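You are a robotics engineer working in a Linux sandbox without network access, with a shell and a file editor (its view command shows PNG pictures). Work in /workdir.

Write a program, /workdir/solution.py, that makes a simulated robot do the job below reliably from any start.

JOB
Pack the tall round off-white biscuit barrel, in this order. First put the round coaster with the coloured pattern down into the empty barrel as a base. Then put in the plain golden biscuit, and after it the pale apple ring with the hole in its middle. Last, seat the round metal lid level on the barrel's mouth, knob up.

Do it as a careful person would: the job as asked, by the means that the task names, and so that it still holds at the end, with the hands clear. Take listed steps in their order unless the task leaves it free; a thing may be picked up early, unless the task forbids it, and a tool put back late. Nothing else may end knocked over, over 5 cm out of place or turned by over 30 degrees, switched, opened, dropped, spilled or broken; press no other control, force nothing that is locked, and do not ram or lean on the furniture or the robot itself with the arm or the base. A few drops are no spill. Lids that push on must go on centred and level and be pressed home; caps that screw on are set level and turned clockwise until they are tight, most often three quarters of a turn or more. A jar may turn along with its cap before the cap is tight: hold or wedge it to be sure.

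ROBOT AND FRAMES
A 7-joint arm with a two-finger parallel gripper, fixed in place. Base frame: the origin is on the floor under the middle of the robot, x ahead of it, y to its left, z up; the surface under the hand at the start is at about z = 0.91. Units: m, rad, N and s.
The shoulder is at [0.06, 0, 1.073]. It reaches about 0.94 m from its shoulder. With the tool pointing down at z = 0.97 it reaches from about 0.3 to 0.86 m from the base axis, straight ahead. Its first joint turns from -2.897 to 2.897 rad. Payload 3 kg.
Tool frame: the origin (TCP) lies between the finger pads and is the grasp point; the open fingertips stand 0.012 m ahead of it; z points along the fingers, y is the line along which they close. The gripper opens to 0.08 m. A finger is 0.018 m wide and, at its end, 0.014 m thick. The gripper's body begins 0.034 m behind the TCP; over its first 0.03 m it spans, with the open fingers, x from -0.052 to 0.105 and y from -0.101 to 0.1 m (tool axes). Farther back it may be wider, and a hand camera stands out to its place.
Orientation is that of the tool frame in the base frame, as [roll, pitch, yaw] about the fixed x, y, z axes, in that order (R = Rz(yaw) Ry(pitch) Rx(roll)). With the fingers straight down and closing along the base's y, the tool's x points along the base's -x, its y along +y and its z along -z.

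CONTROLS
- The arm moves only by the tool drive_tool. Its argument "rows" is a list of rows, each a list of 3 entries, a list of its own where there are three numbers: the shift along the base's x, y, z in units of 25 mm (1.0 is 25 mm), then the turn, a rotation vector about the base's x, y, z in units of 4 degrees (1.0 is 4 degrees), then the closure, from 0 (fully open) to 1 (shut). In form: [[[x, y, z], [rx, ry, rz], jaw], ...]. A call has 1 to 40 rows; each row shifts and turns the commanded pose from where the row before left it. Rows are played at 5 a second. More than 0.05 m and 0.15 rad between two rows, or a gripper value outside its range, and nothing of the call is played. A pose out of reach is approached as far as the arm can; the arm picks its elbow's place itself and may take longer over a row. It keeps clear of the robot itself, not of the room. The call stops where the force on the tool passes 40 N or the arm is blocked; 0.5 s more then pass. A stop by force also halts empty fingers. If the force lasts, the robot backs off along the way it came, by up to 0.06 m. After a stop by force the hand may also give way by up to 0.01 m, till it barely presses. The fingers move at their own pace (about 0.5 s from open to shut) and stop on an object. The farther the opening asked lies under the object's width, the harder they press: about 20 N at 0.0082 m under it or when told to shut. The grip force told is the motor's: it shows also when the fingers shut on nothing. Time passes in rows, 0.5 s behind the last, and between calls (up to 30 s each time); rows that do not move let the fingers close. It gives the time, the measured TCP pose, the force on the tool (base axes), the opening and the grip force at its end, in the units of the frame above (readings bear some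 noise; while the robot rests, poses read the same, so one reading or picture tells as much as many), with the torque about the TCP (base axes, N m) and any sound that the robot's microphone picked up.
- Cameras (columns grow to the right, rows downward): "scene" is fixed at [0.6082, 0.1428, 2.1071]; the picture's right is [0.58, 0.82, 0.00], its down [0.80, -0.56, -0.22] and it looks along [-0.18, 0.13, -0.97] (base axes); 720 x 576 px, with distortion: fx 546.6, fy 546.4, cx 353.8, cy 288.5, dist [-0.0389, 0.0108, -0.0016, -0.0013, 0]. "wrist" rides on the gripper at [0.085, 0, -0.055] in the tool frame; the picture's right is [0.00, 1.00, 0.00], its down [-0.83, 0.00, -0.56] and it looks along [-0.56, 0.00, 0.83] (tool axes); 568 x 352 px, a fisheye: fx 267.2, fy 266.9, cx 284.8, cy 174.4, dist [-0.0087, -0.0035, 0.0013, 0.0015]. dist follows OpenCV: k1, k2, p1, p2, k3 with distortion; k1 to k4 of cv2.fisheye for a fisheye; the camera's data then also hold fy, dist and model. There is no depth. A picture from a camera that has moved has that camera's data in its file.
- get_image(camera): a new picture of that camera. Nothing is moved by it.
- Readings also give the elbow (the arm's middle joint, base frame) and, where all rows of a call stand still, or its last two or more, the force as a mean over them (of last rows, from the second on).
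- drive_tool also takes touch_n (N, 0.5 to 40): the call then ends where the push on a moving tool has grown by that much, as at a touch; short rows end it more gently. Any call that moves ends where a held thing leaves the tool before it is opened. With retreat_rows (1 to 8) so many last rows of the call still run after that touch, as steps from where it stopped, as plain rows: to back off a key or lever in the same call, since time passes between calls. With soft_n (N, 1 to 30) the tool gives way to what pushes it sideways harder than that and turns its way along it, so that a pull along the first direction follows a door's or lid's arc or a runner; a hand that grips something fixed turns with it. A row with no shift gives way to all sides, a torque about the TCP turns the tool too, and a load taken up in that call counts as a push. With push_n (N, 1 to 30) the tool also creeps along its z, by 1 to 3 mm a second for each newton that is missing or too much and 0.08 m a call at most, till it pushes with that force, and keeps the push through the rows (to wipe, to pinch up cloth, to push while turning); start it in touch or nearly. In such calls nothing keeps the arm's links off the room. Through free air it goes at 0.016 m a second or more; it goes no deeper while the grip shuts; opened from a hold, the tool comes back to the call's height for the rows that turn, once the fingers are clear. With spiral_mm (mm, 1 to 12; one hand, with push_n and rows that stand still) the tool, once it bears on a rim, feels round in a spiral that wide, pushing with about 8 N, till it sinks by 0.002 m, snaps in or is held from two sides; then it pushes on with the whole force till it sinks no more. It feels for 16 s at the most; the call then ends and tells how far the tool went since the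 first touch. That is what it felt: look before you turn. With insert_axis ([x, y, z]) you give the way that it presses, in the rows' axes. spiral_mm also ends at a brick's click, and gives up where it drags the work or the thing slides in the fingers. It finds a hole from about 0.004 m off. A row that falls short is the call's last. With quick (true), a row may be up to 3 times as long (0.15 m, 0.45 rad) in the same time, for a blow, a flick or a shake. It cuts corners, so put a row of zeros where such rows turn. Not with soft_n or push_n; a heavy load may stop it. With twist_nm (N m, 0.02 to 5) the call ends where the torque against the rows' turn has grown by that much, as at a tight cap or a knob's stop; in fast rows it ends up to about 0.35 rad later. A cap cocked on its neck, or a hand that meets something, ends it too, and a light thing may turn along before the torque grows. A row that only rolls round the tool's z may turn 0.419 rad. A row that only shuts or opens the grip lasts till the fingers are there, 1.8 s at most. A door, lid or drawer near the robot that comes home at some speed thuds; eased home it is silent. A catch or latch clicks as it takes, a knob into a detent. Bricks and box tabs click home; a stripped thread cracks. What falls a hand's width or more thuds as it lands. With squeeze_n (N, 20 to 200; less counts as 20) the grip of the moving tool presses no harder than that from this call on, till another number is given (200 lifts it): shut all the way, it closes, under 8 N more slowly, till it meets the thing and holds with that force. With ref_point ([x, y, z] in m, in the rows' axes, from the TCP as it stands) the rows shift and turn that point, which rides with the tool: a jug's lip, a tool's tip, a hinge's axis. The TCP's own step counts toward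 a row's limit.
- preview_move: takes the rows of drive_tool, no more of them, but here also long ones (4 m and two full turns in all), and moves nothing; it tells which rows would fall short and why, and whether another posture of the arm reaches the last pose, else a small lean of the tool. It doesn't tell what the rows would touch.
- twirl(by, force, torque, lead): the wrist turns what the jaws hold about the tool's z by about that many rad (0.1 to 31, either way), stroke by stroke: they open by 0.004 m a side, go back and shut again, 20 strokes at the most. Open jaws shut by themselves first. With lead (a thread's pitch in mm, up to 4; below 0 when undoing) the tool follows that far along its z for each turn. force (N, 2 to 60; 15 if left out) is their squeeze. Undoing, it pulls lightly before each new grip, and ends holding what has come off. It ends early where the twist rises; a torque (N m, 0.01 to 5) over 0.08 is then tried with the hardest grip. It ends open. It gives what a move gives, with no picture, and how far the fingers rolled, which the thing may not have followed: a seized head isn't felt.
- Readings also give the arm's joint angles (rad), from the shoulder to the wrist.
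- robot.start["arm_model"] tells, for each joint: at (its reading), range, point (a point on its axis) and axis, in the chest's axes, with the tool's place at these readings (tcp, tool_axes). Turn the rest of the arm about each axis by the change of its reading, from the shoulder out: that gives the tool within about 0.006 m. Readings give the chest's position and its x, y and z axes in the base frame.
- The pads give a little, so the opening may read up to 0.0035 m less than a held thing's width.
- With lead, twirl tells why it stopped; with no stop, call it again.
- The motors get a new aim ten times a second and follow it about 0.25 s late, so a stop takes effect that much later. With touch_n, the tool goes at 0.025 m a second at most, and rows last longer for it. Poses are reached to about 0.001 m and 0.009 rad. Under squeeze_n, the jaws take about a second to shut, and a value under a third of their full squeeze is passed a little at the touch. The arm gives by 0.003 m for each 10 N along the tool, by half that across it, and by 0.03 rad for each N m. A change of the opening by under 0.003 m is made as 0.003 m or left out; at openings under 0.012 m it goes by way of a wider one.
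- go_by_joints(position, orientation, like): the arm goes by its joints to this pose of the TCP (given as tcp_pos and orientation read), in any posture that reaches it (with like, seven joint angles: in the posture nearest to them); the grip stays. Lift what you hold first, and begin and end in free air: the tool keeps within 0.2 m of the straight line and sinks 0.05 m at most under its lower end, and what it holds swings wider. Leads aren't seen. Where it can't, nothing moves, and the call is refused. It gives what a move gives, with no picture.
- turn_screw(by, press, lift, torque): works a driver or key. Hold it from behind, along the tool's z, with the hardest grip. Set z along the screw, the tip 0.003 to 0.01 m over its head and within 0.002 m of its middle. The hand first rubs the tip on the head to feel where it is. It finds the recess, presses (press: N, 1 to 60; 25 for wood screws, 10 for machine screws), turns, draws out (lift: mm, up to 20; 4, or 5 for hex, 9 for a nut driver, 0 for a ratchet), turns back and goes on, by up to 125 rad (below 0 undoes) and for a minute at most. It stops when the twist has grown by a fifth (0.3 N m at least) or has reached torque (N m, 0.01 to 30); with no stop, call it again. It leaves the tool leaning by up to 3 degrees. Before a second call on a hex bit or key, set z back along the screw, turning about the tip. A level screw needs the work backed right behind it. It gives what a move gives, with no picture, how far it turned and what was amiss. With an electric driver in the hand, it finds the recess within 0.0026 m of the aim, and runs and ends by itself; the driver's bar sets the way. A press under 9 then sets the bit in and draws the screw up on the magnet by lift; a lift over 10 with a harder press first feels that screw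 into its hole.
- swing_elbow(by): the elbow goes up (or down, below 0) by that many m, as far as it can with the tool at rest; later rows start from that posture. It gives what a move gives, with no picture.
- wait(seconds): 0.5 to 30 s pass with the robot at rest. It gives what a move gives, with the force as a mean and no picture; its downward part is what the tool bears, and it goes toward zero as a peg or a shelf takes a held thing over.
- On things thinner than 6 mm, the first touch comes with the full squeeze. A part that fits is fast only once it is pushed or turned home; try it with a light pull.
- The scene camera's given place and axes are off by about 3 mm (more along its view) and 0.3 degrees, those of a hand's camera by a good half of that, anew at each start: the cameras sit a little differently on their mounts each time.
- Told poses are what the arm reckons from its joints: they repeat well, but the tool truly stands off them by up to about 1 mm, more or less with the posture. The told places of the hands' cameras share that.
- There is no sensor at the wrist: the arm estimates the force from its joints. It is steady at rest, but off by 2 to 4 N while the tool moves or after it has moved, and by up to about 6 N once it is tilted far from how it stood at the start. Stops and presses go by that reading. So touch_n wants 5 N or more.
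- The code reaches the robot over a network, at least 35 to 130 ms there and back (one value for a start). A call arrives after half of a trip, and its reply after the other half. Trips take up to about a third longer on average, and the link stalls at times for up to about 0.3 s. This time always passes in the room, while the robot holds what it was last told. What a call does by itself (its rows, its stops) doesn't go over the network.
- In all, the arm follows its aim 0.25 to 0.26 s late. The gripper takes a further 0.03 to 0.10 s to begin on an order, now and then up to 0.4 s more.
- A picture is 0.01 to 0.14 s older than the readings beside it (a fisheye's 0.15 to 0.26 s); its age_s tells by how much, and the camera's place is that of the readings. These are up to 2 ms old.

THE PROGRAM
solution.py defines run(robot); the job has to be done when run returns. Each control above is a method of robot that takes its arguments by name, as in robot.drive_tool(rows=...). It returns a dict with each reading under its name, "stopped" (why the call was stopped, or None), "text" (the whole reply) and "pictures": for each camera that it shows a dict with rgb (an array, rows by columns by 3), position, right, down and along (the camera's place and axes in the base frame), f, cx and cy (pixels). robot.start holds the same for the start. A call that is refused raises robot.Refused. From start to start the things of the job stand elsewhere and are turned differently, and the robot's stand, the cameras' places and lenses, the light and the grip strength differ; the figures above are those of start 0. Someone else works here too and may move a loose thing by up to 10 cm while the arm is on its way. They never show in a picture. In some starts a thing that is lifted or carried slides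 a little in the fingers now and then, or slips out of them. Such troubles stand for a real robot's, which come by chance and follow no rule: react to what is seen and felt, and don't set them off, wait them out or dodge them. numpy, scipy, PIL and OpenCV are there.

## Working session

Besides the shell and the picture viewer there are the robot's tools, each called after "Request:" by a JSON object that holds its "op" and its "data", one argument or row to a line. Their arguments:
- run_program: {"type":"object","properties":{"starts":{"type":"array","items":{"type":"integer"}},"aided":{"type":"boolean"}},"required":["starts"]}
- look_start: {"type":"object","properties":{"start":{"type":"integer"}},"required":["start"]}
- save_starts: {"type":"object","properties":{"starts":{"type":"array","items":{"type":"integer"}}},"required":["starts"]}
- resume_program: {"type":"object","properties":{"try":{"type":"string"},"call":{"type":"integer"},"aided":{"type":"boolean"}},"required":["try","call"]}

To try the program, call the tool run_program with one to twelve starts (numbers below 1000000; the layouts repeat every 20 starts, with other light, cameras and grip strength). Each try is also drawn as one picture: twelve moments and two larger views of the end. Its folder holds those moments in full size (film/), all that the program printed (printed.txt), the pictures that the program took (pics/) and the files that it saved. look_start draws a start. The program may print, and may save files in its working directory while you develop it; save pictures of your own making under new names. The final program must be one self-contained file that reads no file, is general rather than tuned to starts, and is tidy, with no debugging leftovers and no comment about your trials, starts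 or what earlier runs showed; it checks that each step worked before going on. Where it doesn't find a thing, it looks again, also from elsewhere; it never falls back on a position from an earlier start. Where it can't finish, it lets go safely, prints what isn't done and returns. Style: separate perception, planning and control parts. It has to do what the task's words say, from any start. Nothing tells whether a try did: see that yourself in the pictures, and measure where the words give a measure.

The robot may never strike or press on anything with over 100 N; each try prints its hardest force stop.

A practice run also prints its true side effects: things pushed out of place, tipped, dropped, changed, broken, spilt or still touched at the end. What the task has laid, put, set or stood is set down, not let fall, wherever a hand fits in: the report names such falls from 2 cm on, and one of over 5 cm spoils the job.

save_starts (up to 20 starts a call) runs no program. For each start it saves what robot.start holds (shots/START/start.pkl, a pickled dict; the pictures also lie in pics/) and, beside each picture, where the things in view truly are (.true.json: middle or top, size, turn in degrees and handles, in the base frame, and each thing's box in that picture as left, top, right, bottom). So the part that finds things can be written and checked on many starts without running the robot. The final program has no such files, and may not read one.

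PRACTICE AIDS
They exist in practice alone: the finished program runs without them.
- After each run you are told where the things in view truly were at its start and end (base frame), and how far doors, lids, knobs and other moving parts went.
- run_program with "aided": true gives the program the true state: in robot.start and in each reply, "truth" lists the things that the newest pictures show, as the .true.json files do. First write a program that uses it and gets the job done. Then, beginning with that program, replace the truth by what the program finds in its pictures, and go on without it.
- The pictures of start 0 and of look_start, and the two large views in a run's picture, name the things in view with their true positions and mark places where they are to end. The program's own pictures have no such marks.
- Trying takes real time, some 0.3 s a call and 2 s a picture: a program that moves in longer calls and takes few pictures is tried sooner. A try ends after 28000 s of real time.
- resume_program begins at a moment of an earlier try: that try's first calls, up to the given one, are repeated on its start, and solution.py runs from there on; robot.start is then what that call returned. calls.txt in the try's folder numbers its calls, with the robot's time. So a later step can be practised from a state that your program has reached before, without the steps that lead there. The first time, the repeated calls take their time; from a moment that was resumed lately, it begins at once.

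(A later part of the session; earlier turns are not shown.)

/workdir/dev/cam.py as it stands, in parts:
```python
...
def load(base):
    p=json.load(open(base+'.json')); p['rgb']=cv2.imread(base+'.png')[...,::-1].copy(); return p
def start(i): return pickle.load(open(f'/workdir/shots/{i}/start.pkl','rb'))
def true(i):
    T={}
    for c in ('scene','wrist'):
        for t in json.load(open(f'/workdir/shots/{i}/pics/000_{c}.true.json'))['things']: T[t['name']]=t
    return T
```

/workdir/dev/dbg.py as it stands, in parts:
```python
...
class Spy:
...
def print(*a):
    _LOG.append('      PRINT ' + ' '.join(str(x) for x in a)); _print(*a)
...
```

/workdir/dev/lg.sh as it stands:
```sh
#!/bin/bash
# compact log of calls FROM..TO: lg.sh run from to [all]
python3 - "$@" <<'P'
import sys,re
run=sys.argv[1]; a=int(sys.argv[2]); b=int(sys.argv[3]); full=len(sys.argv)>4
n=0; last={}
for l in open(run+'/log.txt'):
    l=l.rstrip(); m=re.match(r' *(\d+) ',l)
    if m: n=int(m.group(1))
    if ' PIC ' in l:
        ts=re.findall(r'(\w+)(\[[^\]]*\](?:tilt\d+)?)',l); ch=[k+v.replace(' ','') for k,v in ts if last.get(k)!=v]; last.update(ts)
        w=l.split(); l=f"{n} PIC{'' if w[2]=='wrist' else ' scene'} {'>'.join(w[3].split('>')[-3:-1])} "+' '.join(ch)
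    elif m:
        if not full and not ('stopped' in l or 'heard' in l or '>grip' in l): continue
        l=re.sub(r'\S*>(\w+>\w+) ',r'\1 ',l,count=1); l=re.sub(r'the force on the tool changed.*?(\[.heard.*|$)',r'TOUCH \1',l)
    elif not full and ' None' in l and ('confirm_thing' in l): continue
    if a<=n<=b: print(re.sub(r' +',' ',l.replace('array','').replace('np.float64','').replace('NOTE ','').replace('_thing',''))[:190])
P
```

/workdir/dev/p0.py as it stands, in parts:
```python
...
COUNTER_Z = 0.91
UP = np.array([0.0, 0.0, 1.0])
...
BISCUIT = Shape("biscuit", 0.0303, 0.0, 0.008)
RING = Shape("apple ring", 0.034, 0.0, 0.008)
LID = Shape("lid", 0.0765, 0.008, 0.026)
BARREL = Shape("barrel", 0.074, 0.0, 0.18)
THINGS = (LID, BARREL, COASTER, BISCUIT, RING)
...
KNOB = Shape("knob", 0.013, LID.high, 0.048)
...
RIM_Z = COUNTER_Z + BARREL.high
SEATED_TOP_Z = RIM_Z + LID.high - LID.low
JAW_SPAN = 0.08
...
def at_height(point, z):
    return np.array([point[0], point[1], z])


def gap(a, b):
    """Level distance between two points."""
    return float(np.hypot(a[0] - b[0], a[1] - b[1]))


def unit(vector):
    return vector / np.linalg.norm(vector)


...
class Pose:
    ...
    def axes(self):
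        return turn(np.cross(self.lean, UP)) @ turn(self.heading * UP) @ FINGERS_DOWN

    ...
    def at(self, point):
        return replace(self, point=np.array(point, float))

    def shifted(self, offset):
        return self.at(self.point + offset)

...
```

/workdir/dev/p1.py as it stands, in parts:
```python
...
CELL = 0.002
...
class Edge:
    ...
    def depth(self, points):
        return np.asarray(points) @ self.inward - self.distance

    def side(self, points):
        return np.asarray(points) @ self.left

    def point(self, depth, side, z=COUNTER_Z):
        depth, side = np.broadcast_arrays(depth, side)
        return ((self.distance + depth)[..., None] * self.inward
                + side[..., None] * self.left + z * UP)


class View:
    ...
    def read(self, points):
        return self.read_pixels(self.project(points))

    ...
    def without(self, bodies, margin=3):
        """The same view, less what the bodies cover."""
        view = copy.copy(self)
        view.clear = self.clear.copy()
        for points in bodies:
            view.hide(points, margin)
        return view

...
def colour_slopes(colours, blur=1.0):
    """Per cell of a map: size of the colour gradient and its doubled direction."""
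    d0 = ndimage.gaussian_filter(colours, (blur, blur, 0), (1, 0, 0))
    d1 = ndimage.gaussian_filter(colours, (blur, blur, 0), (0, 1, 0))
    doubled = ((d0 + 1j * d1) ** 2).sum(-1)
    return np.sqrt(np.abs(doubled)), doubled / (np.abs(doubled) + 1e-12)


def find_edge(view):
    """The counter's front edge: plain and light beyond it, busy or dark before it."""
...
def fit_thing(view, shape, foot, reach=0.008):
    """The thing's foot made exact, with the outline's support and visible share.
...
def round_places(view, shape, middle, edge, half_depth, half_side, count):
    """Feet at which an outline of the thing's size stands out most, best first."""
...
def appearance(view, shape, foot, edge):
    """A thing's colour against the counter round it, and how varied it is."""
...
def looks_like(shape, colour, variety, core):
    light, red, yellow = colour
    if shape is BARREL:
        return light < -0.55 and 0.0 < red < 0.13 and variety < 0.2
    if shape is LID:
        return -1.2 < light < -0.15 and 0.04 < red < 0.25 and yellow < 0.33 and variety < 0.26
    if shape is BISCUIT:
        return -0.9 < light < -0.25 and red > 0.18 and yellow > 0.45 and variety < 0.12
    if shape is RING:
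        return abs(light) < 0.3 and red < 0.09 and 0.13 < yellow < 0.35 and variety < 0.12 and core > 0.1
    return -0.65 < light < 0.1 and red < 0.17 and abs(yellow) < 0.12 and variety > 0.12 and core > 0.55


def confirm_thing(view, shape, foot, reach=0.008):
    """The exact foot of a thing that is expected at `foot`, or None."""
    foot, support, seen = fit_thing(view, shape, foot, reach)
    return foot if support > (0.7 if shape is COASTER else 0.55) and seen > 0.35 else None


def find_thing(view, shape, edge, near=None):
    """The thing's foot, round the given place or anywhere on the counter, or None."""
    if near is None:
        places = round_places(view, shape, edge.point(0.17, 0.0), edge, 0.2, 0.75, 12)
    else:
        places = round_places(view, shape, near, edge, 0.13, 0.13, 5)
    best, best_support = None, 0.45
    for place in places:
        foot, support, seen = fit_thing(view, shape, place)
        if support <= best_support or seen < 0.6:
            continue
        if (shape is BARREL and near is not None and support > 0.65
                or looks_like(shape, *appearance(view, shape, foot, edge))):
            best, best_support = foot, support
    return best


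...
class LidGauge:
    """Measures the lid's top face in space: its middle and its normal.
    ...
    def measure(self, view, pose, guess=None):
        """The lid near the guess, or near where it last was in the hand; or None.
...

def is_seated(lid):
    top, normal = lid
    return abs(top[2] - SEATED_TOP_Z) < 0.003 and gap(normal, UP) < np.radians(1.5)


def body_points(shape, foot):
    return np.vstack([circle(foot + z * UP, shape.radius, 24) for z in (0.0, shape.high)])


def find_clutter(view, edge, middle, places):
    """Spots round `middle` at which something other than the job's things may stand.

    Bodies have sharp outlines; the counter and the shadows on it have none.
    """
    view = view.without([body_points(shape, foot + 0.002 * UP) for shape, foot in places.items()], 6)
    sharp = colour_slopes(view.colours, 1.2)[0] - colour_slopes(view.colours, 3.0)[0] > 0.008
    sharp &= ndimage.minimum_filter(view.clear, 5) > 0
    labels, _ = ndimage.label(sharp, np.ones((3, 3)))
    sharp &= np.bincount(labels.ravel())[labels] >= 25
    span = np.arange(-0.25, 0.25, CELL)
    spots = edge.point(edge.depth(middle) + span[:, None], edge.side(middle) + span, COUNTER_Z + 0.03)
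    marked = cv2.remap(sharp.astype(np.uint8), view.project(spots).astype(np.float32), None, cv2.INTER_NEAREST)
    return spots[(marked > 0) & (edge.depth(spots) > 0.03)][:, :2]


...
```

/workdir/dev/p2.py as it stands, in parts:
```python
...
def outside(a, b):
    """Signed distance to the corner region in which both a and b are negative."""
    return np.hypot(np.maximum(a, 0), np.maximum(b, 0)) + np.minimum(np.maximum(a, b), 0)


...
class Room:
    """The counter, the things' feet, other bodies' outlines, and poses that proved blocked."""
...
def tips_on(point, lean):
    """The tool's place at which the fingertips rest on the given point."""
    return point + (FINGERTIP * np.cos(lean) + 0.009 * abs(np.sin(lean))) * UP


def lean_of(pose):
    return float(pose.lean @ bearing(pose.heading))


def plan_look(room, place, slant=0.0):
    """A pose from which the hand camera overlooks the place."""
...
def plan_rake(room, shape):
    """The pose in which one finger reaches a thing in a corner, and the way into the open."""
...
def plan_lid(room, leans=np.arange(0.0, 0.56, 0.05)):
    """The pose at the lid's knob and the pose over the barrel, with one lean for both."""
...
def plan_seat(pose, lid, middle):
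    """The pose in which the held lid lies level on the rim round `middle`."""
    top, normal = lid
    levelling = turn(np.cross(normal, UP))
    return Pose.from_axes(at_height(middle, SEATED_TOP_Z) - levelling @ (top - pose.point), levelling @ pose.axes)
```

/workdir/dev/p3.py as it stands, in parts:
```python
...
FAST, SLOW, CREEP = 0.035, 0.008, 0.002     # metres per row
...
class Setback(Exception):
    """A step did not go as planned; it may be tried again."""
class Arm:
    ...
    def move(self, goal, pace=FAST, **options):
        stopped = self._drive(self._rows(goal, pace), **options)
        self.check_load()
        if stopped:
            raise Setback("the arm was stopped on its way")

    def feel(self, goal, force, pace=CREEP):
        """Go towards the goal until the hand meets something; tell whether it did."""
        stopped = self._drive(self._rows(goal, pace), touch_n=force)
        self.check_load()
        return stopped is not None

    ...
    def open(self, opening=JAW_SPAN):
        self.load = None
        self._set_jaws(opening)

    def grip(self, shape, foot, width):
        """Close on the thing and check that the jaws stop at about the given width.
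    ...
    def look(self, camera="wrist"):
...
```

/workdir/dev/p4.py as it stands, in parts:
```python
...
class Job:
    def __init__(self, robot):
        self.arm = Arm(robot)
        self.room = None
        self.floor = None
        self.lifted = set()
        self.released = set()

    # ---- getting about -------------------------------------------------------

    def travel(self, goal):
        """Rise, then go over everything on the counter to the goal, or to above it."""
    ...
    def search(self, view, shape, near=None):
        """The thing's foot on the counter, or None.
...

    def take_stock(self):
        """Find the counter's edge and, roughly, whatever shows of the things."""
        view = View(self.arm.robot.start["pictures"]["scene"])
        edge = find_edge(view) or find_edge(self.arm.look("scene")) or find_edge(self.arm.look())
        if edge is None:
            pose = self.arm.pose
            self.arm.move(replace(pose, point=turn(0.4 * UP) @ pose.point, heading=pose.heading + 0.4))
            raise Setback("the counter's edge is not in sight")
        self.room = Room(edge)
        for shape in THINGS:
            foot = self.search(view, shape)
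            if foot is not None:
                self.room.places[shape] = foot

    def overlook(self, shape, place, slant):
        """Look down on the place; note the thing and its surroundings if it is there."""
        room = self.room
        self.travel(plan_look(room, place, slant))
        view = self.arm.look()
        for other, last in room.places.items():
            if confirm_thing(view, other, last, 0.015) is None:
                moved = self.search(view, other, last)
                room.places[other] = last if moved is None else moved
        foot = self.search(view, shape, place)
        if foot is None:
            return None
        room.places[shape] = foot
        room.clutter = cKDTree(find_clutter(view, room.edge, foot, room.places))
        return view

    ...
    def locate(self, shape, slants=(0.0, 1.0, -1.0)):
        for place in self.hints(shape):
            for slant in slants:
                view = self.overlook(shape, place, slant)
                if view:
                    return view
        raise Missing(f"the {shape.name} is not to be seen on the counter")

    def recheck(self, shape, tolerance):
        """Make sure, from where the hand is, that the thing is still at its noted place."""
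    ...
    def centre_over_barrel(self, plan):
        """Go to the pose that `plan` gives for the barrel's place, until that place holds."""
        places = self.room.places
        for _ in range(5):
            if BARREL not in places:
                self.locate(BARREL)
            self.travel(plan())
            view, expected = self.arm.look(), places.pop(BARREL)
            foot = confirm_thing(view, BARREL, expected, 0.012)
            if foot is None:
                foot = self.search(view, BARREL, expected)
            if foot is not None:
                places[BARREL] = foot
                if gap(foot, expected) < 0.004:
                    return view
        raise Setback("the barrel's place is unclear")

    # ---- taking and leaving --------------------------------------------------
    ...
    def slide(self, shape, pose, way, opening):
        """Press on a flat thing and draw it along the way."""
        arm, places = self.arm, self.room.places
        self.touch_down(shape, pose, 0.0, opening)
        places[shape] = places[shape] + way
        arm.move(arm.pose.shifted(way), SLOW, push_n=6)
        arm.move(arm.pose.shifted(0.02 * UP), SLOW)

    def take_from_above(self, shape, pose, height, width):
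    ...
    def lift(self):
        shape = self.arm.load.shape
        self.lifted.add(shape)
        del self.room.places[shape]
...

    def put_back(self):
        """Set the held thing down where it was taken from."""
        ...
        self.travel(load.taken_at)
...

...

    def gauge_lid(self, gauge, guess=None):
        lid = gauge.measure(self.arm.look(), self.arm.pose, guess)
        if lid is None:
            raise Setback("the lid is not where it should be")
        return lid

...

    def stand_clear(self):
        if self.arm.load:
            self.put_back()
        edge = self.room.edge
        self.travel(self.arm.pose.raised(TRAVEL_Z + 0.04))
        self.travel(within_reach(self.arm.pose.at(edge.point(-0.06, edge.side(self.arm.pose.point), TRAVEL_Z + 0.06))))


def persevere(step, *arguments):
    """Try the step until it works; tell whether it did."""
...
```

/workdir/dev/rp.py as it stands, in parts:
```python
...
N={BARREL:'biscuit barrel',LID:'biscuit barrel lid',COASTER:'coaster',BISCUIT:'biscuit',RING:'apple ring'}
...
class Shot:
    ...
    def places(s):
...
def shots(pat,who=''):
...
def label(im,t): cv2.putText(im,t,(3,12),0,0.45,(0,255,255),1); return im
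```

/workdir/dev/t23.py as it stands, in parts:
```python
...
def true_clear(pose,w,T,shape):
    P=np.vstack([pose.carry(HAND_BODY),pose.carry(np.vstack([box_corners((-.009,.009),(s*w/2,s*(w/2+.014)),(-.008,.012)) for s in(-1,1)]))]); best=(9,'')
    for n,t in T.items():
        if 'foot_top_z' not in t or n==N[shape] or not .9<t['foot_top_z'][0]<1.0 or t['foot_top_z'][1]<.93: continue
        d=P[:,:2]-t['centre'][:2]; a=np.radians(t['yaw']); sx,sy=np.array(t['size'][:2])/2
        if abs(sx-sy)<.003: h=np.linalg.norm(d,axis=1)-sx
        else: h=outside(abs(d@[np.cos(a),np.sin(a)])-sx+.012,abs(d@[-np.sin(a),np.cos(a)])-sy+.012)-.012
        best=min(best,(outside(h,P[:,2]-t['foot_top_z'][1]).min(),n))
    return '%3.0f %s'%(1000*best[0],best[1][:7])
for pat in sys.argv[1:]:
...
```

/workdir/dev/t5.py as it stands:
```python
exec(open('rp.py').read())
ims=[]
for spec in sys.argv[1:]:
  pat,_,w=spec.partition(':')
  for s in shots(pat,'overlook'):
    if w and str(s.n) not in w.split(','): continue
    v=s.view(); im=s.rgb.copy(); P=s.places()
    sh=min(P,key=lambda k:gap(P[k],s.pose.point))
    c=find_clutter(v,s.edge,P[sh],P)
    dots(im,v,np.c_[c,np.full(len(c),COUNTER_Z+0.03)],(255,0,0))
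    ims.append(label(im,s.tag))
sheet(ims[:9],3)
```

```bash
cd /workdir/dev; python3 - <<'E'
s=open('p1.py').read()
old=s[s.index('    Bodies have sharp outlines; the counter'):s.index('    span = np.arange(-0.25, 0.25, CELL)')]
new='''    Bodies have long, sharp outlines; shadows on the counter have short ones at most.
    """
    view = view.without([body_points(shape, foot + 0.002 * UP) for shape, foot in places.items()], 6)
    sharp = colour_slopes(view.colours, 1.2)[0] - colour_slopes(view.colours, 3.0)[0] > 0.008
    sharp &= ndimage.minimum_filter(view.clear, 5) > 0
    pieces, _ = ndimage.label(sharp, np.ones((3, 3)))
    sharp &= np.bincount(pieces.ravel())[pieces] >= 25
    outlines, _ = ndimage.label(ndimage.maximum_filter(sharp, 7))
    sharp &= np.bincount(outlines.ravel(), sharp.ravel())[outlines] >= 320
'''
s=s.replace(old,new); open('p1.py','w').write(s)
s=open('t23.py').read()
s=s.replace("        best=min(best,(outside(h,P[:,2]-t['foot_top_z'][1]).min(),n))","        if n=='kettle': h=np.linalg.norm(d,axis=1)-.085\n        if n==N[LID]: t=dict(t,foot_top_z=[0,.937]); n='lid'\n        best=min(best,(outside(h,P[:,2]-t['foot_top_z'][1]).min(),n))").replace("best[1][:7]","best[1][-6:]")
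open('t23.py','w').write(s)
E
python3 t23.py '019*' '020*' '015*'; python3 t5.py '020_start12:86' '020_start0:45' '020_start19:45' '019_start17' '015_start4:43' '019_start15:45' '020_start11:15'
```

```text
019_start13#72 appl tight 0.33 h69 l0.15 true   4 lid
019_start15#45 bisc tight 0.09 h60 l0.30 true  13 bowl
019_start15#76 appl tight 0.09 h36 l0.05 true  14 lid
019_start17#45 bisc tight 0.22 h57 l0.30 true  14 bowl
019_start18#43 bisc tight 0.03 h61 l0.10 true  23 bowl
019_start18#53 bisc tight 0.03 h56 l0.10 true  22 bowl
019_start18#81 appl tight 0.05 h63 l0.25 true  25 barrel
019_start9#45 bisc tight 0.02 h55 l0.15 true  30 bowl
020_start0#45 bisc tight 0.57 h55 l0.30 true  20 bowl | rake way -141 h65 l0.00 tight 0.00 true  22 bowl (2.2s)
020_start12#57 bisc tight 0.00 h61 l0.05 true  21 bowl
020_start12#86 appl tight 1.51 h80 l0.35 true  -1 lid | rake way -107 h78 l0.20 tight 0.37 true   7 lid (2.1s)
020_start16#45 bisc tight 1.89 h46 l0.00 true -22 bowl | rake way -107 h-5 l0.00 tight 0.13 true  17 bowl (1.7s)
020_start16#54 bisc tight 1.33 h56 l0.35 true   3 bowl | rake way -119 h-5 l0.00 tight 0.18 true  17 bowl (1.6s)
020_start16#62 bisc tight 1.89 h46 l0.00 true -22 bowl | rake way -107 h-5 l0.00 tight 0.20 true  17 bowl (1.7s)
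020_start16#70 bisc tight 1.31 h56 l0.35 true   3 bowl | rake way -119 h-5 l0.00 tight 0.18 true  17 bowl (1.7s)
020_start16#78 bisc tight 1.32 h56 l0.35 true   3 bowl | rake way -107 h5 l0.00 tight 0.17 true  19 bowl (1.8s)
020_start16#86 bisc tight 1.89 h46 l0.00 true -21 bowl | rake way -107 h-5 l0.00 tight 0.13 true  18 bowl (1.9s)
020_start19#45 bisc tight 0.56 h52 l0.30 true   9 bowl | rake way -107 h70 l0.00 tight 0.04 true  21 bowl (1.8s)
020_start2#45 bisc tight 0.07 h66 l0.25 true  17 bowl
020_start3#43 bisc tight 0.09 h68 l0.25 true  24 bowl
020_start3#72 appl tight 0.01 h-37 l-0.05 true  22 lid
020_start5#43 bisc tight 0.00 h55 l0.00 true  24 bowl
020_start6#43 bisc tight 0.15 h51 l0.25 true  16 bowl
020_start6#74 appl tight 0.00 h19 l0.05 true  24 barrel
015_start15#45 bisc tight 0.14 h60 l0.30 true  13 bowl
015_start4#43 bisc tight 1.12 h54 l0.35 true   5 bowl | rake way -108 h2 l0.00 tight 0.06 true  20 bowl (2.1s)
015_start4#69 appl tight 1.52 h72 l0.35 true  16 barrel | rake way -119 h80 l0.20 tight 0.06 true  28 barrel (2.5s)
```

View /tmp/m.png

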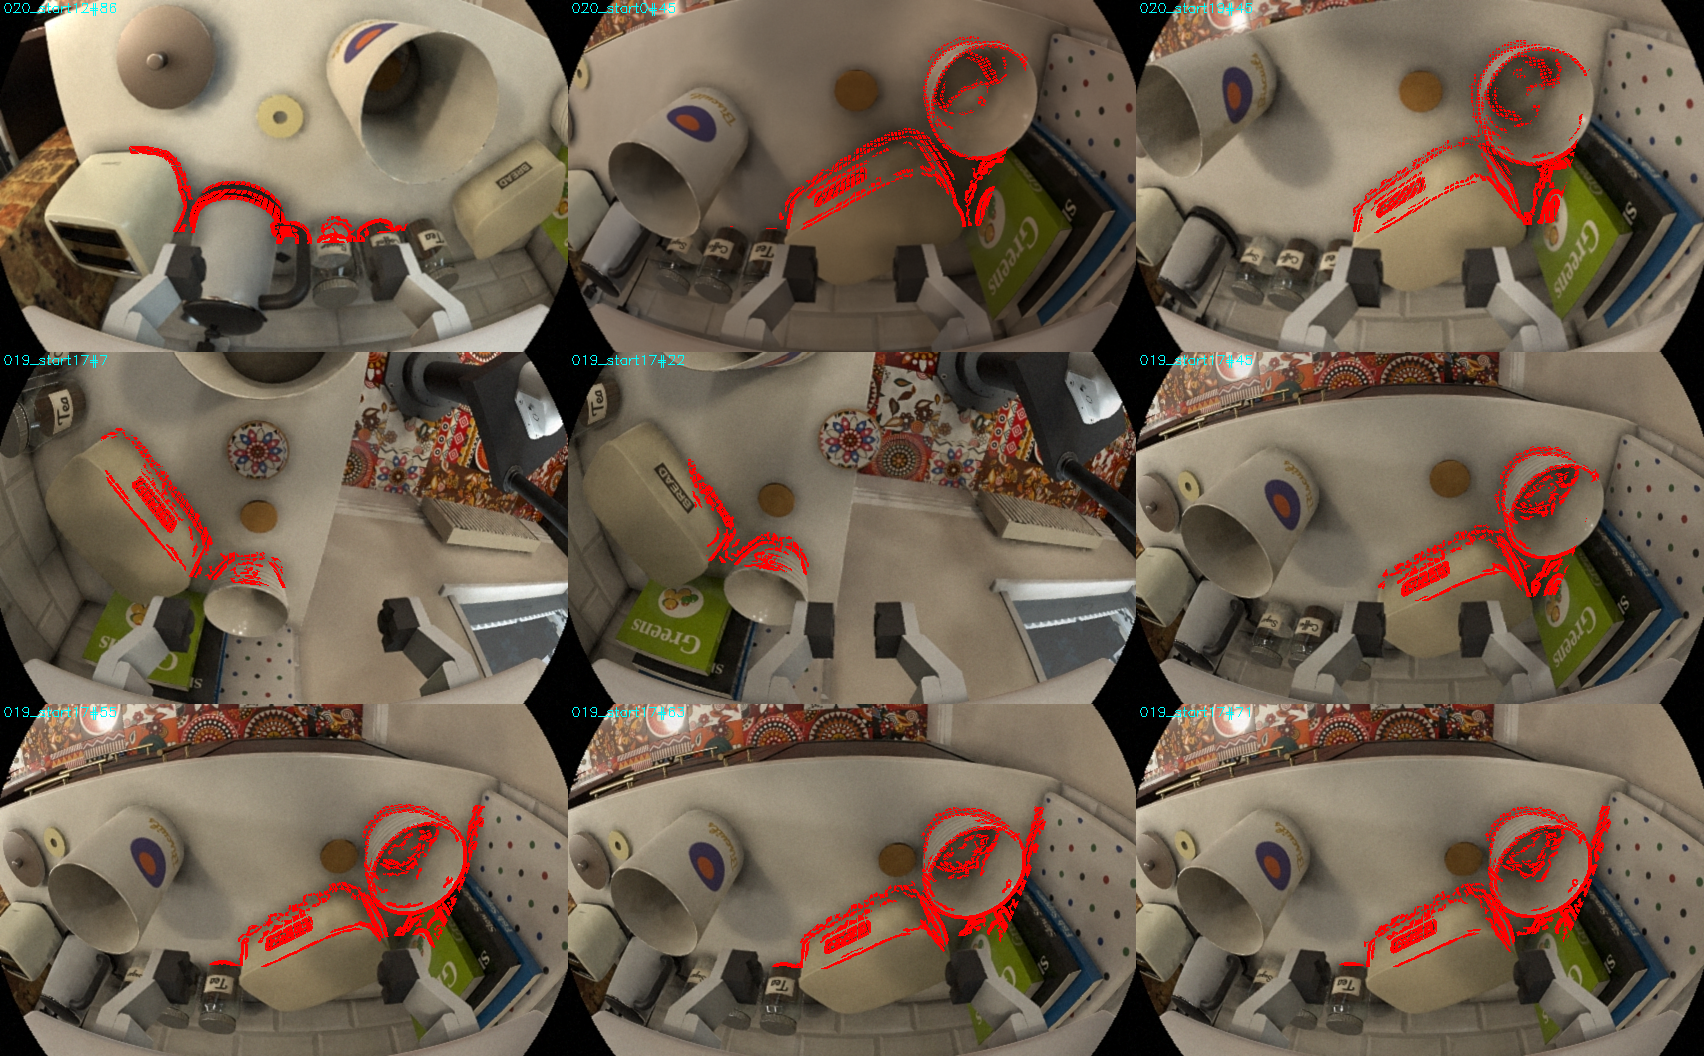

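```bash
cd /workdir/dev; cat x2.py; bash lg.sh ../runs/019_start17 50 56 all; grep -n "" ../runs/019_start17/calls.txt | sed -n 52,58p | cut -c1-150
```

```text
def run(robot):
    import pickle
    spy=Spy(robot); job=Job(spy); arm=job.arm
    job.room=Room(Edge(np.pi/4,0.53)); T={t['name']:t for t in robot.start['truth']} 
    v=arm.look('scene'); job.room.edge=find_edge(v)
    for sh in THINGS:
        f=job.search(v,sh)
        if f is not None: job.room.places[sh]=f
    job.room.places[BISCUIT]=at_height(arm.pose.point,COUNTER_Z)
    e=job.room.edge
    try:
        for h in (0.13,0.15,0.17,0.18,0.19,0.20,0.21,0.23,0.26):
            job.fetch_flat(BISCUIT)
            p=Pose(e.point(0.13,0.29,0.9235+h),wrist_heading(e.angle,arm.pose.point),np.zeros(3))
            arm.move(p); g=arm.squeeze
            arm.open(arm.width+0.008); print(h,'grip',g,_LOG[-1][-60:])
            if 'crash' in _LOG[-1]: break
            job.room.places[BISCUIT]=at_height(p.point,COUNTER_Z)
    except Setback as s: print(s)
    open('log.txt', 'w').write('\n'.join(_LOG) + '\n')
 50 [97] descend>move {'touch_n': 8} p=[0.2443, 0.7535, 0.9482] F=[1.7, -0.6, 1.9] w=0.0798 g=0.1
51 PIC touch_down>recheck biscuit[0.239,0.807,0.914]
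 confirm biscuit None
 PRINT Setback: the biscuit is no longer where it was.
 52 [98] travel>move p=[0.2431, 0.7539, 1.1057] F=[2.1, 0.4, 0.3] w=0.0798 g=0.1
 53 [100] travel>move p=[0.2301, 0.6949, 1.23] F=[0.4, 1.5, 1.1] w=0.0798 g=0.0
 54 [103] travel>move p=[0.2118, 0.6615, 1.2301] F=[1.9, -0.8, 1.0] w=0.0798 g=0.1
55 PIC locate>overlook 
 confirm lid [0.7125 0.2908 0.91 ]
 confirm apple ring [0.5951 0.3748 0.91 ]
 confirm barrel [0.4528 0.557 0.91 ]
 find biscuit [0.2384 0.8105 0.91 ]
 plan_grip Pose(point=([0.2384, 0.8105, 0.9239]), heading=(1.284693818932104), lean=([0.0706, 0.2398, 0. ]))
 56 [106] travel>move p=[0.2305, 0.7711, 1.1298] F=[1.0, -0.2, 0.6] w=0.0798 g=0.2
52:52 98.4 s drive_tool
53:53 99.9 s drive_tool
54:54 102.7 s drive_tool
55:55 102.8 s get_image
56:56 105.5 s drive_tool
57:57 106.3 s drive_tool
58:58 107.8 s drive_tool
```

```bash
cd /workdir/dev; python3 - <<'E'
s=open('p4.py').read()
a=s.index('    def gauge_lid('); b=s.index('    def stand_clear(')
s=s[:a]+'''    def gauge_lid(self, guess=None):
        lid = self.gauge.measure(self.arm.look(), self.arm.pose, guess)
        if lid is None:
            raise Setback("the lid is not where it should be")
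        return lid

    def fetch_lid(self):
        """Note the barrel's place while nothing hides it, then pick the lid up."""
        arm, room = self.arm, self.room
        if LID not in room.places:
            self.locate(LID)
        _, over = plan_lid(room)

        def over_mouth():
            return over.at(at_height(room.places[BARREL], over.point[2]))

        self.centre_over_barrel(over_mouth)
        self.over_mouth = over_mouth()
        self.locate(LID)
        if gap(room.places[BARREL], self.over_mouth.point) > 0.015:
            raise Setback("the barrel is no longer where it was")
        knob, _ = plan_lid(room, [lean_of(over)])
        self.take_from_above(LID, knob, KNOB.high - KNOB.low, 2 * KNOB.radius)
        view = self.recheck(LID, 0.008)
        self.gauge = LidGauge(view, arm.pose, room.places[LID] + LID.high * UP)
        self.lift()
        self.travel(self.over_mouth)

    def lid_on_barrel(self):
        """The lid, measured from close by, if it lies on the barrel, level or not; else None."""
        arm, room = self.arm, self.room
        self.travel(plan_look(room, self.over_mouth.point))
        lid = find_lid_on_rim(arm.look(), arm.pose, self.gauge, room.edge, self.over_mouth.point)
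        if lid is None:
            return None
        self.travel(self.over_mouth.at(lid[0] + 0.045 * UP))
        return self.gauge_lid(lid)

    def retake_lid(self, lid):
        """Lift the lid off the rim by its knob."""
        arm, (top, _) = self.arm, lid
        arm.open(2 * KNOB.radius + 0.02)
        arm.feel(self.over_mouth.at(tips_on(top + 0.002 * UP, lean_of(self.over_mouth))), 5)
        self.gauge_lid(lid)
        arm.grip(LID, top - LID.high * UP, 2 * KNOB.radius)
        arm.move(arm.pose.shifted(0.02 * UP), SLOW)

    def seat_lid(self):
        """Lower the lid into the mouth. Where it rides on the rim, it tilts the way to go."""
        arm, aim, step = self.arm, self.over_mouth.point, np.zeros(3)
        for _ in range(6):
            seat = plan_seat(arm.pose, self.gauge_lid(), aim)
            arm.move(seat.shifted(0.016 * UP), SLOW)
            if not arm.feel(seat.shifted(-0.008 * UP), 6):
                break
            arm.feel(arm.pose.shifted(-0.01 * UP), 12)
            lid = self.gauge_lid()
            if is_seated(lid):
                return
            arm.move(seat.shifted(0.018 * UP), SLOW)
            downhill = unit(at_height(lid[1], 0.0))
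            step = downhill * (0.0008 if downhill @ step < 0 else 0.0015)
            aim = aim + step
        raise Setback("the lid does not sink into the barrel's mouth")

    def close_barrel(self):
        arm = self.arm
        if arm.load:
            self.put_back()
        lid = self.lid_on_barrel() if self.gauge else None
        if lid is None:
            self.fetch_lid()
        elif is_seated(lid):
            return
        else:
            self.retake_lid(lid)
        self.seat_lid()
        arm.open()
        arm.move(arm.pose.shifted(-0.035 * arm.pose.axes[:, 2]), SLOW)
        if not is_seated(self.gauge_lid((at_height(self.over_mouth.point, SEATED_TOP_Z), UP))):
            raise Setback("the lid does not lie level on the barrel")

'''+s[b:]
s=s.replace('''        self.released = set()
''','''        self.released = set()
        self.gauge = None
        self.over_mouth = None
''',1)
open('p4.py','w').write(s)
s=open('p1.py').read()
s=s.replace('''def is_seated(lid):''','''def find_lid_on_rim(view, pose, gauge, edge, barrel):
    """The lid's top face if it lies on the barrel's rim, or None. The open mouth measures lower."""
    for foot in round_places(view, LID, at_height(barrel, RIM_Z - LID.low / 2), edge, 0.05, 0.05, 3):
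        lid = gauge.measure(view, pose, (foot + LID.high * UP, UP))
        if lid is not None and lid[0, 2] > SEATED_TOP_Z - 0.008:
            return lid
    return None


def is_seated(lid):''')
open('p1.py','w').write(s)
E
cat > x3.py <<'E'

def run(robot):
    spy=Spy(robot); job=Job(spy); arm=job.arm
    try:
        v=arm.look('scene'); job.room=Room(find_edge(v)); e=job.room.edge
        for sh in THINGS:
            f=job.search(v,sh)
            if f is not None: job.room.places[sh]=f
        job.room.places[BISCUIT]=np.array([.24,.8,COUNTER_Z])
        print(persevere(job.pack,BISCUIT))
        for k in range(3):
            job.locate(RING); a=job.room.places[RING]
            p,way=plan_rake(job.room,RING)
            job.slide(RING,p,way,JAW_SPAN); job.locate(RING); print('ring way',way,'went',job.room.places[RING]-a)
    except Setback as s: print(s)
    finally:
        open('log.txt', 'w').write('\n'.join(_LOG) + '\n'); pickle.dump(_META, open('meta.pkl', 'wb'))
E
cat p0.py p1.py p2.py p3.py p4.py dbg.py x3.py > ../solution.py; python3 -c "import ast;ast.parse(open('../solution.py').read())"
```

```text
(no output)
```

Request:
{"op": "resume_program", "data": {
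  "try": "runs/019_start17",
  "call": 54,
  "aided": true
}}

```text
start 17: the program ran to its end; ended at 263 s after 122 calls; force stops 0; side effects: none; picture: runs/021_start17/film.png
truly, at the start (base frame, m): coaster middle [0.331, 0.679, 0.913], turned -125.0 degrees; biscuit barrel middle [0.451, 0.555, 1.0], turned -115.0 degrees; biscuit middle [0.244, 0.75, 0.914], turned -66.0 degrees; apple ring middle [0.596, 0.371, 0.914], turned -57.0 degrees; biscuit barrel lid middle [0.715, 0.288, 0.934], turned -39.0 degrees
truly, at the end (base frame, m): coaster middle [0.434, 0.541, 0.917], turned -92.0 degrees; biscuit barrel middle [0.451, 0.555, 1.0], turned -115.0 degrees; biscuit middle [0.239, 0.807, 0.914], turned -66.0 degrees; apple ring middle [0.628, 0.425, 0.914], turned -56.0 degrees; biscuit barrel lid middle [0.715, 0.288, 0.934], turned -39.0 degrees; kettle lid middle [0.862, 0.559, 1.125], turned to -0.0 degrees (shut 0.0, open 82.0); kettle middle [0.836, 0.571, 1.024], turned 155.0 degrees; lid middle [0.771, 0.714, 1.054], turned -45.0 degrees; toaster lever middle [0.968, 0.333, 1.031], slid to -0.0 (shut 0.0, open 0.07); toaster middle [0.946, 0.355, 0.997], turned 45.0 degrees; lid middle [0.697, 0.788, 1.054], turned -45.0 degrees; kettle base middle [0.865, 0.558, 0.921], turned 155.0 degrees; screw-top storage jar middle [0.771, 0.714, 0.984], turned -45.0 degrees
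truly, parts that move: kettle lid turns from 0 (shut) to 82 (open) degrees: -0 at the start, -0 to -0 on the way, -0 at the end; corner cupboard door turns from 0 (shut) to 82 (open) degrees: 0 at the start, 0 to 0 on the way, 0 at the end; top alcove drawer slides from 0 (shut) to 400 (open) mm: 0 at the start, 0 to 0 on the way, 0 at the end; toaster lever slides from 0 (shut) to 70 (open) mm: -0 at the start, -0 to -0 on the way, -0 at the end; middle alcove drawer slides from 0 (shut) to 400 (open) mm: 0 at the start, 0 to 0 on the way, 0 at the end; kettle switch turns from 0 (shut) to 14 (open) degrees: 0 at the start, 0 to 0 on the way, 0 at the end
Setback: the barrel is not to be seen on the counter.
Setback: the barrel is not to be seen on the counter.
Setback: the barrel is not to be seen on the counter.
Setback: the barrel is not to be seen on the counter.
Setback: the barrel is not to be seen on the counter.
Setback: the barrel is not to be seen on the counter.
False
ring way [-0.0599 -0.0035  0.    ] went [-0.0536 -0.0027  0.    ]
ring way [0.0553 0.0234 0.    ] went [0.0471 0.0202 0.    ]
ring way [0.0418 0.043  0.    ] went [0.0371 0.0343 0.    ]
```

```bash
cd /workdir/dev; cat > t25.py <<'E'
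exec(open('rp.py').read())
n=0
for s in shots('021*'):
    if s.foot(BARREL) is None: continue
    v=s.view(); f=s.foot(BARREL); ft,sup,seen=fit_thing(v,BARREL,f)
    pl=round_places(v,BARREL,s.edge.point(0.17,0.0),s.edge,0.2,0.75,12)
    rank=[i for i,p in enumerate(pl) if gap(p,f)<.01]
    print(s.tag,s.m['cam'],s.who[-30:],'sup %.2f seen %.2f'%(sup,seen),rank,appearance(v,BARREL,ft,s.edge)[:2])
    n+=1
    if n>7: break
E
python3 t25.py; NO=1 python3 t6.py 4 0.7 '021*:1,3,5,7' 2>&1 | tail -2
```

```text
021_start17#1 scene _module_as_main>_run_code>look sup 0.62 seen 1.00 [] (array([-1.127,  0.087,  0.14 ], dtype=float32), np.float32(0.24405223))
021_start17#4 wrist _over_barrel>locate>hints>look sup 0.92 seen 0.86 [0] (array([nan, nan, nan]), nan)
021_start17#6 scene _over_barrel>locate>hints>look sup 0.41 seen 1.00 [0] (array([-1.092,  0.094,  0.141], dtype=float32), np.float32(0.24263415))
021_start17#8 wrist _over_barrel>locate>hints>look sup 0.79 seen 1.00 [0] (array([nan, nan, nan]), nan)
021_start17#10 scene _over_barrel>locate>hints>look sup 0.67 seen 1.00 [] (array([-1.149,  0.094,  0.128], dtype=float32), np.float32(0.24916178))
021_start17#12 wrist _over_barrel>locate>hints>look sup 0.91 seen 0.62 [0] (array([nan, nan, nan]), nan)
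021_start17#14 scene _over_barrel>locate>hints>look sup 0.62 seen 1.00 [0] (array([-1.135,  0.094,  0.136], dtype=float32), np.float32(0.24765737))
021_start17#16 wrist _over_barrel>locate>hints>look sup 0.88 seen 0.86 [0] (array([nan, nan, nan]), nan)
```

View /tmp/m.png

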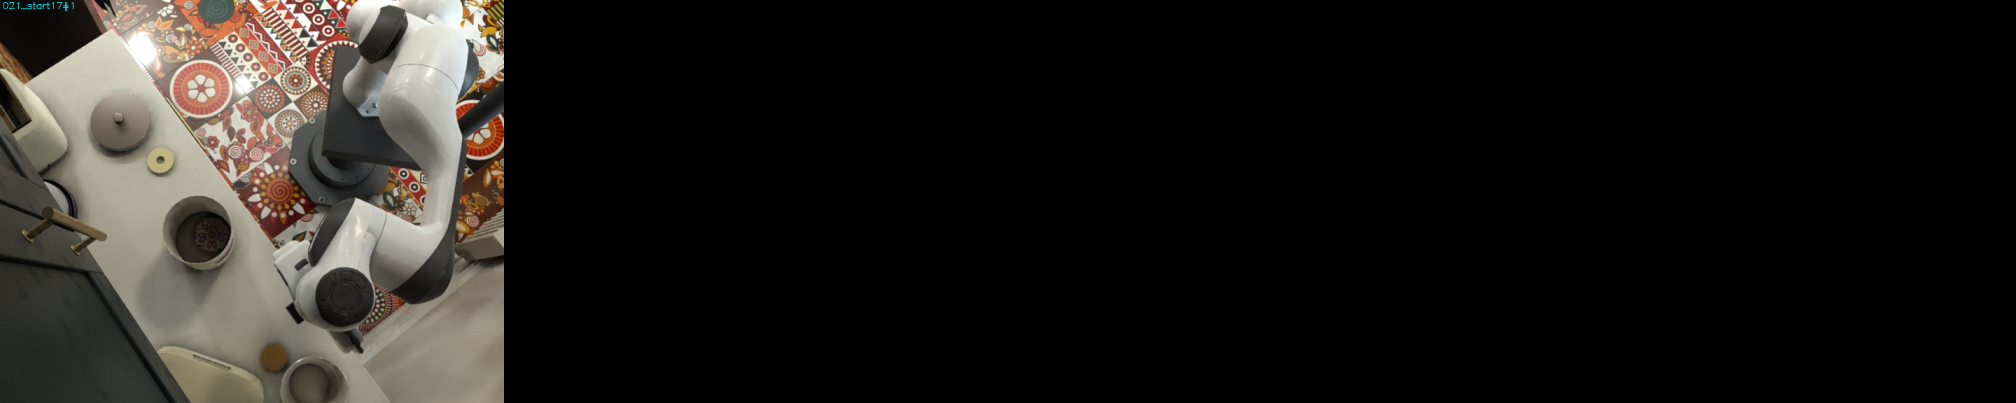

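```bash
cd /workdir/dev; python3 - <<'E'
s=open('p1.py').read()
s=s.replace("return light < -0.55 and 0.0 < red < 0.13 and variety < 0.2\n","return light < -0.55 and 0.0 < red < 0.13 and variety < 0.3\n")
s=s.replace('''        if (shape is BARREL and near is not None and support > 0.65
                or looks_like(shape, *appearance(view, shape, foot, edge))):
''','''        told_by_size = shape is BARREL and view.fisheye and support > 0.65
        if told_by_size or looks_like(shape, *appearance(view, shape, foot, edge)):
''')
open('p1.py','w').write(s)
s=open('p4.py').read()
old=s[s.index("        for _ in range(5):\n            if BARREL not in places:"):s.index('''        raise Setback("the barrel's place is unclear")''')]
new='''        if BARREL not in places:
            self.locate(BARREL)
        for _ in range(5):
            self.travel(plan())
            view, expected = self.arm.look(), places[BARREL]
            foot = self.follow(view, BARREL, expected)
            if foot is None:
                self.locate(BARREL)
                continue
            places[BARREL] = foot
            if gap(foot, expected) < 0.004:
                return view
'''
s=s.replace(old,new)
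s=s.replace('''    def take_stock(self):''','''    def follow(self, view, shape, last):
        """The thing's foot at or round the place where it last was, or None."""
        foot = confirm_thing(view, shape, last, 0.012)
        return self.search(view, shape, last) if foot is None else foot

    def take_stock(self):''')
s=s.replace('''            if confirm_thing(view, other, last, 0.015) is None:
                moved = self.search(view, other, last)
                room.places[other] = last if moved is None else moved
''','''            foot = self.follow(view, other, last)
            if foot is not None and gap(foot, last) > 0.015:
                room.places[other] = foot
''')
open('p4.py','w').write(s)
E
cat > t26.py <<'E'
exec(open('rp.py').read())
from multiprocessing import Pool
cv2.setNumThreads(1)
S=[s for p in ('019*','020*','021*') for s in shots(p) if ('overlook' in s.who or 'hints' in s.who or s.m['cam']=='scene')]
def f(i):
    s=S[i]; v=s.view(); t=s.foot(BARREL)
    g=find_thing(v,BARREL,s.edge)
    if g is None: return (s.tag,s.m['cam'],'none' if t is None else 'miss')
    if t is not None and gap(g,t)<.015: return (s.tag,s.m['cam'],'ok')
    return (s.tag,s.m['cam'],'FALSE',round(float(s.edge.depth(g)),2),round(float(s.edge.side(g)),2),round(fit_thing(v,BARREL,g)[1],2),t is None)
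with Pool(os.cpu_count()) as p: R=p.map(f,range(len(S)))
from collections import Counter
print(Counter((r[1],r[2]) for r in R)); print([r for r in R if r[2]=='FALSE'][:30])
E
time python3 t26.py
```

```text
Counter({('wrist', 'ok'): 85, ('wrist', 'miss'): 43, ('scene', 'ok'): 18, ('wrist', 'FALSE'): 3, ('scene', 'FALSE'): 2})
[('020_start0#106', 'wrist', 'FALSE', 0.03, -0.6, 0.5, False), ('020_start11#124', 'wrist', 'FALSE', 0.02, -0.63, 0.51, False), ('020_start2#107', 'wrist', 'FALSE', 0.27, 0.05, 0.65, False), ('021_start17#54', 'scene', 'FALSE', 0.13, -0.21, 0.43, False), ('021_start17#66', 'scene', 'FALSE', 0.13, -0.21, 0.52, False)]
real	0m10.727s
user	0m19.500s
sys	0m1.317s
```

```bash
cd /workdir/dev; cat > t27.py <<'E'
exec(open('rp.py').read())
import json,types
from multiprocessing import Pool
cv2.setNumThreads(1)
def f(k):
    st=pickle.load(open(f'/workdir/shots/{k}/start.pkl','rb')); T={}
    for fn in glob.glob(f'/workdir/shots/{k}/pics/*.true.json'):
        d=json.load(open(fn)); d=d if isinstance(d,list) else d.get('things',d)
        for t in d: T[t['name']]=t
    job=Job(types.SimpleNamespace(start=st)); job.take_stock(); o=[]
    for sh in THINGS:
        p=job.room.places.get(sh)
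        if p is None: o.append((k,sh.name,'miss'))
        elif N[sh] not in T or gap(p,T[N[sh]]['centre'])>.015: o.append((k,sh.name,'FALSE'))
    return o
K=sorted(int(os.path.basename(d)) for d in glob.glob('/workdir/shots/*'))
with Pool(os.cpu_count()) as p: R=sum(p.map(f,K),[])
from collections import Counter
print(len(K),Counter(r[1:] for r in R),[r for r in R if r[2]=='FALSE'])
E
python3 t27.py
sed -i 's/for k in range(3):/for k in range(0):/' x3.py; cat p0.py p1.py p2.py p3.py p4.py dbg.py x3.py > ../solution.py
```

```text
60 Counter({('lid', 'FALSE'): 1, ('apple ring', 'FALSE'): 1}) [(8, 'lid', 'FALSE'), (14, 'apple ring', 'FALSE')]
```

Request:
{"op": "resume_program", "data": {
  "try": "runs/019_start17",
  "call": 54,
  "aided": true
}}

```text
start 17: the program ran to its end; ended at 315 s after 116 calls; force stops 0; side effects: biscuit broken; picture: runs/022_start17/film.png
truly, at the start (base frame, m): coaster middle [0.331, 0.679, 0.913], turned -125.0 degrees; biscuit barrel middle [0.451, 0.555, 1.0], turned -115.0 degrees; biscuit middle [0.244, 0.75, 0.914], turned -66.0 degrees; apple ring middle [0.596, 0.371, 0.914], turned -57.0 degrees; biscuit barrel lid middle [0.715, 0.288, 0.934], turned -39.0 degrees
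truly, at the end (base frame, m): coaster middle [0.434, 0.541, 0.917], turned -92.0 degrees; biscuit barrel middle [0.451, 0.555, 1.0], turned -115.0 degrees; biscuit middle [0.356, 11.243, -59.996], turned -66.0 degrees; apple ring middle [0.596, 0.371, 0.914], turned -57.0 degrees; biscuit barrel lid middle [0.715, 0.288, 0.934], turned -39.0 degrees; bowl middle [0.148, 0.858, 0.958], turned 46.0 degrees; bread tin middle [0.396, 0.919, 0.957], turned -10.0 degrees; bread tin lid middle [0.396, 0.919, 1.007], turned -10.0 degrees; screw-top storage jar middle [0.622, 0.863, 0.984], turned -45.0 degrees; corner cupboard door middle [0.174, 0.688, 0.511], turned to 0.0 degrees (shut 0.0, open 82.0)
truly, parts that move: corner cupboard door turns from 0 (shut) to 82 (open) degrees: 0 at the start, 0 to 0 on the way, 0 at the end
Setback: the hand met something on its way down.
Setback: the hand met something on its way down.
Setback: the hand met something on its way down.
Setback: the jaws did not get hold of the biscuit.
Setback: the jaws did not get hold of the biscuit.
Setback: the jaws did not get hold of the biscuit.
False
```

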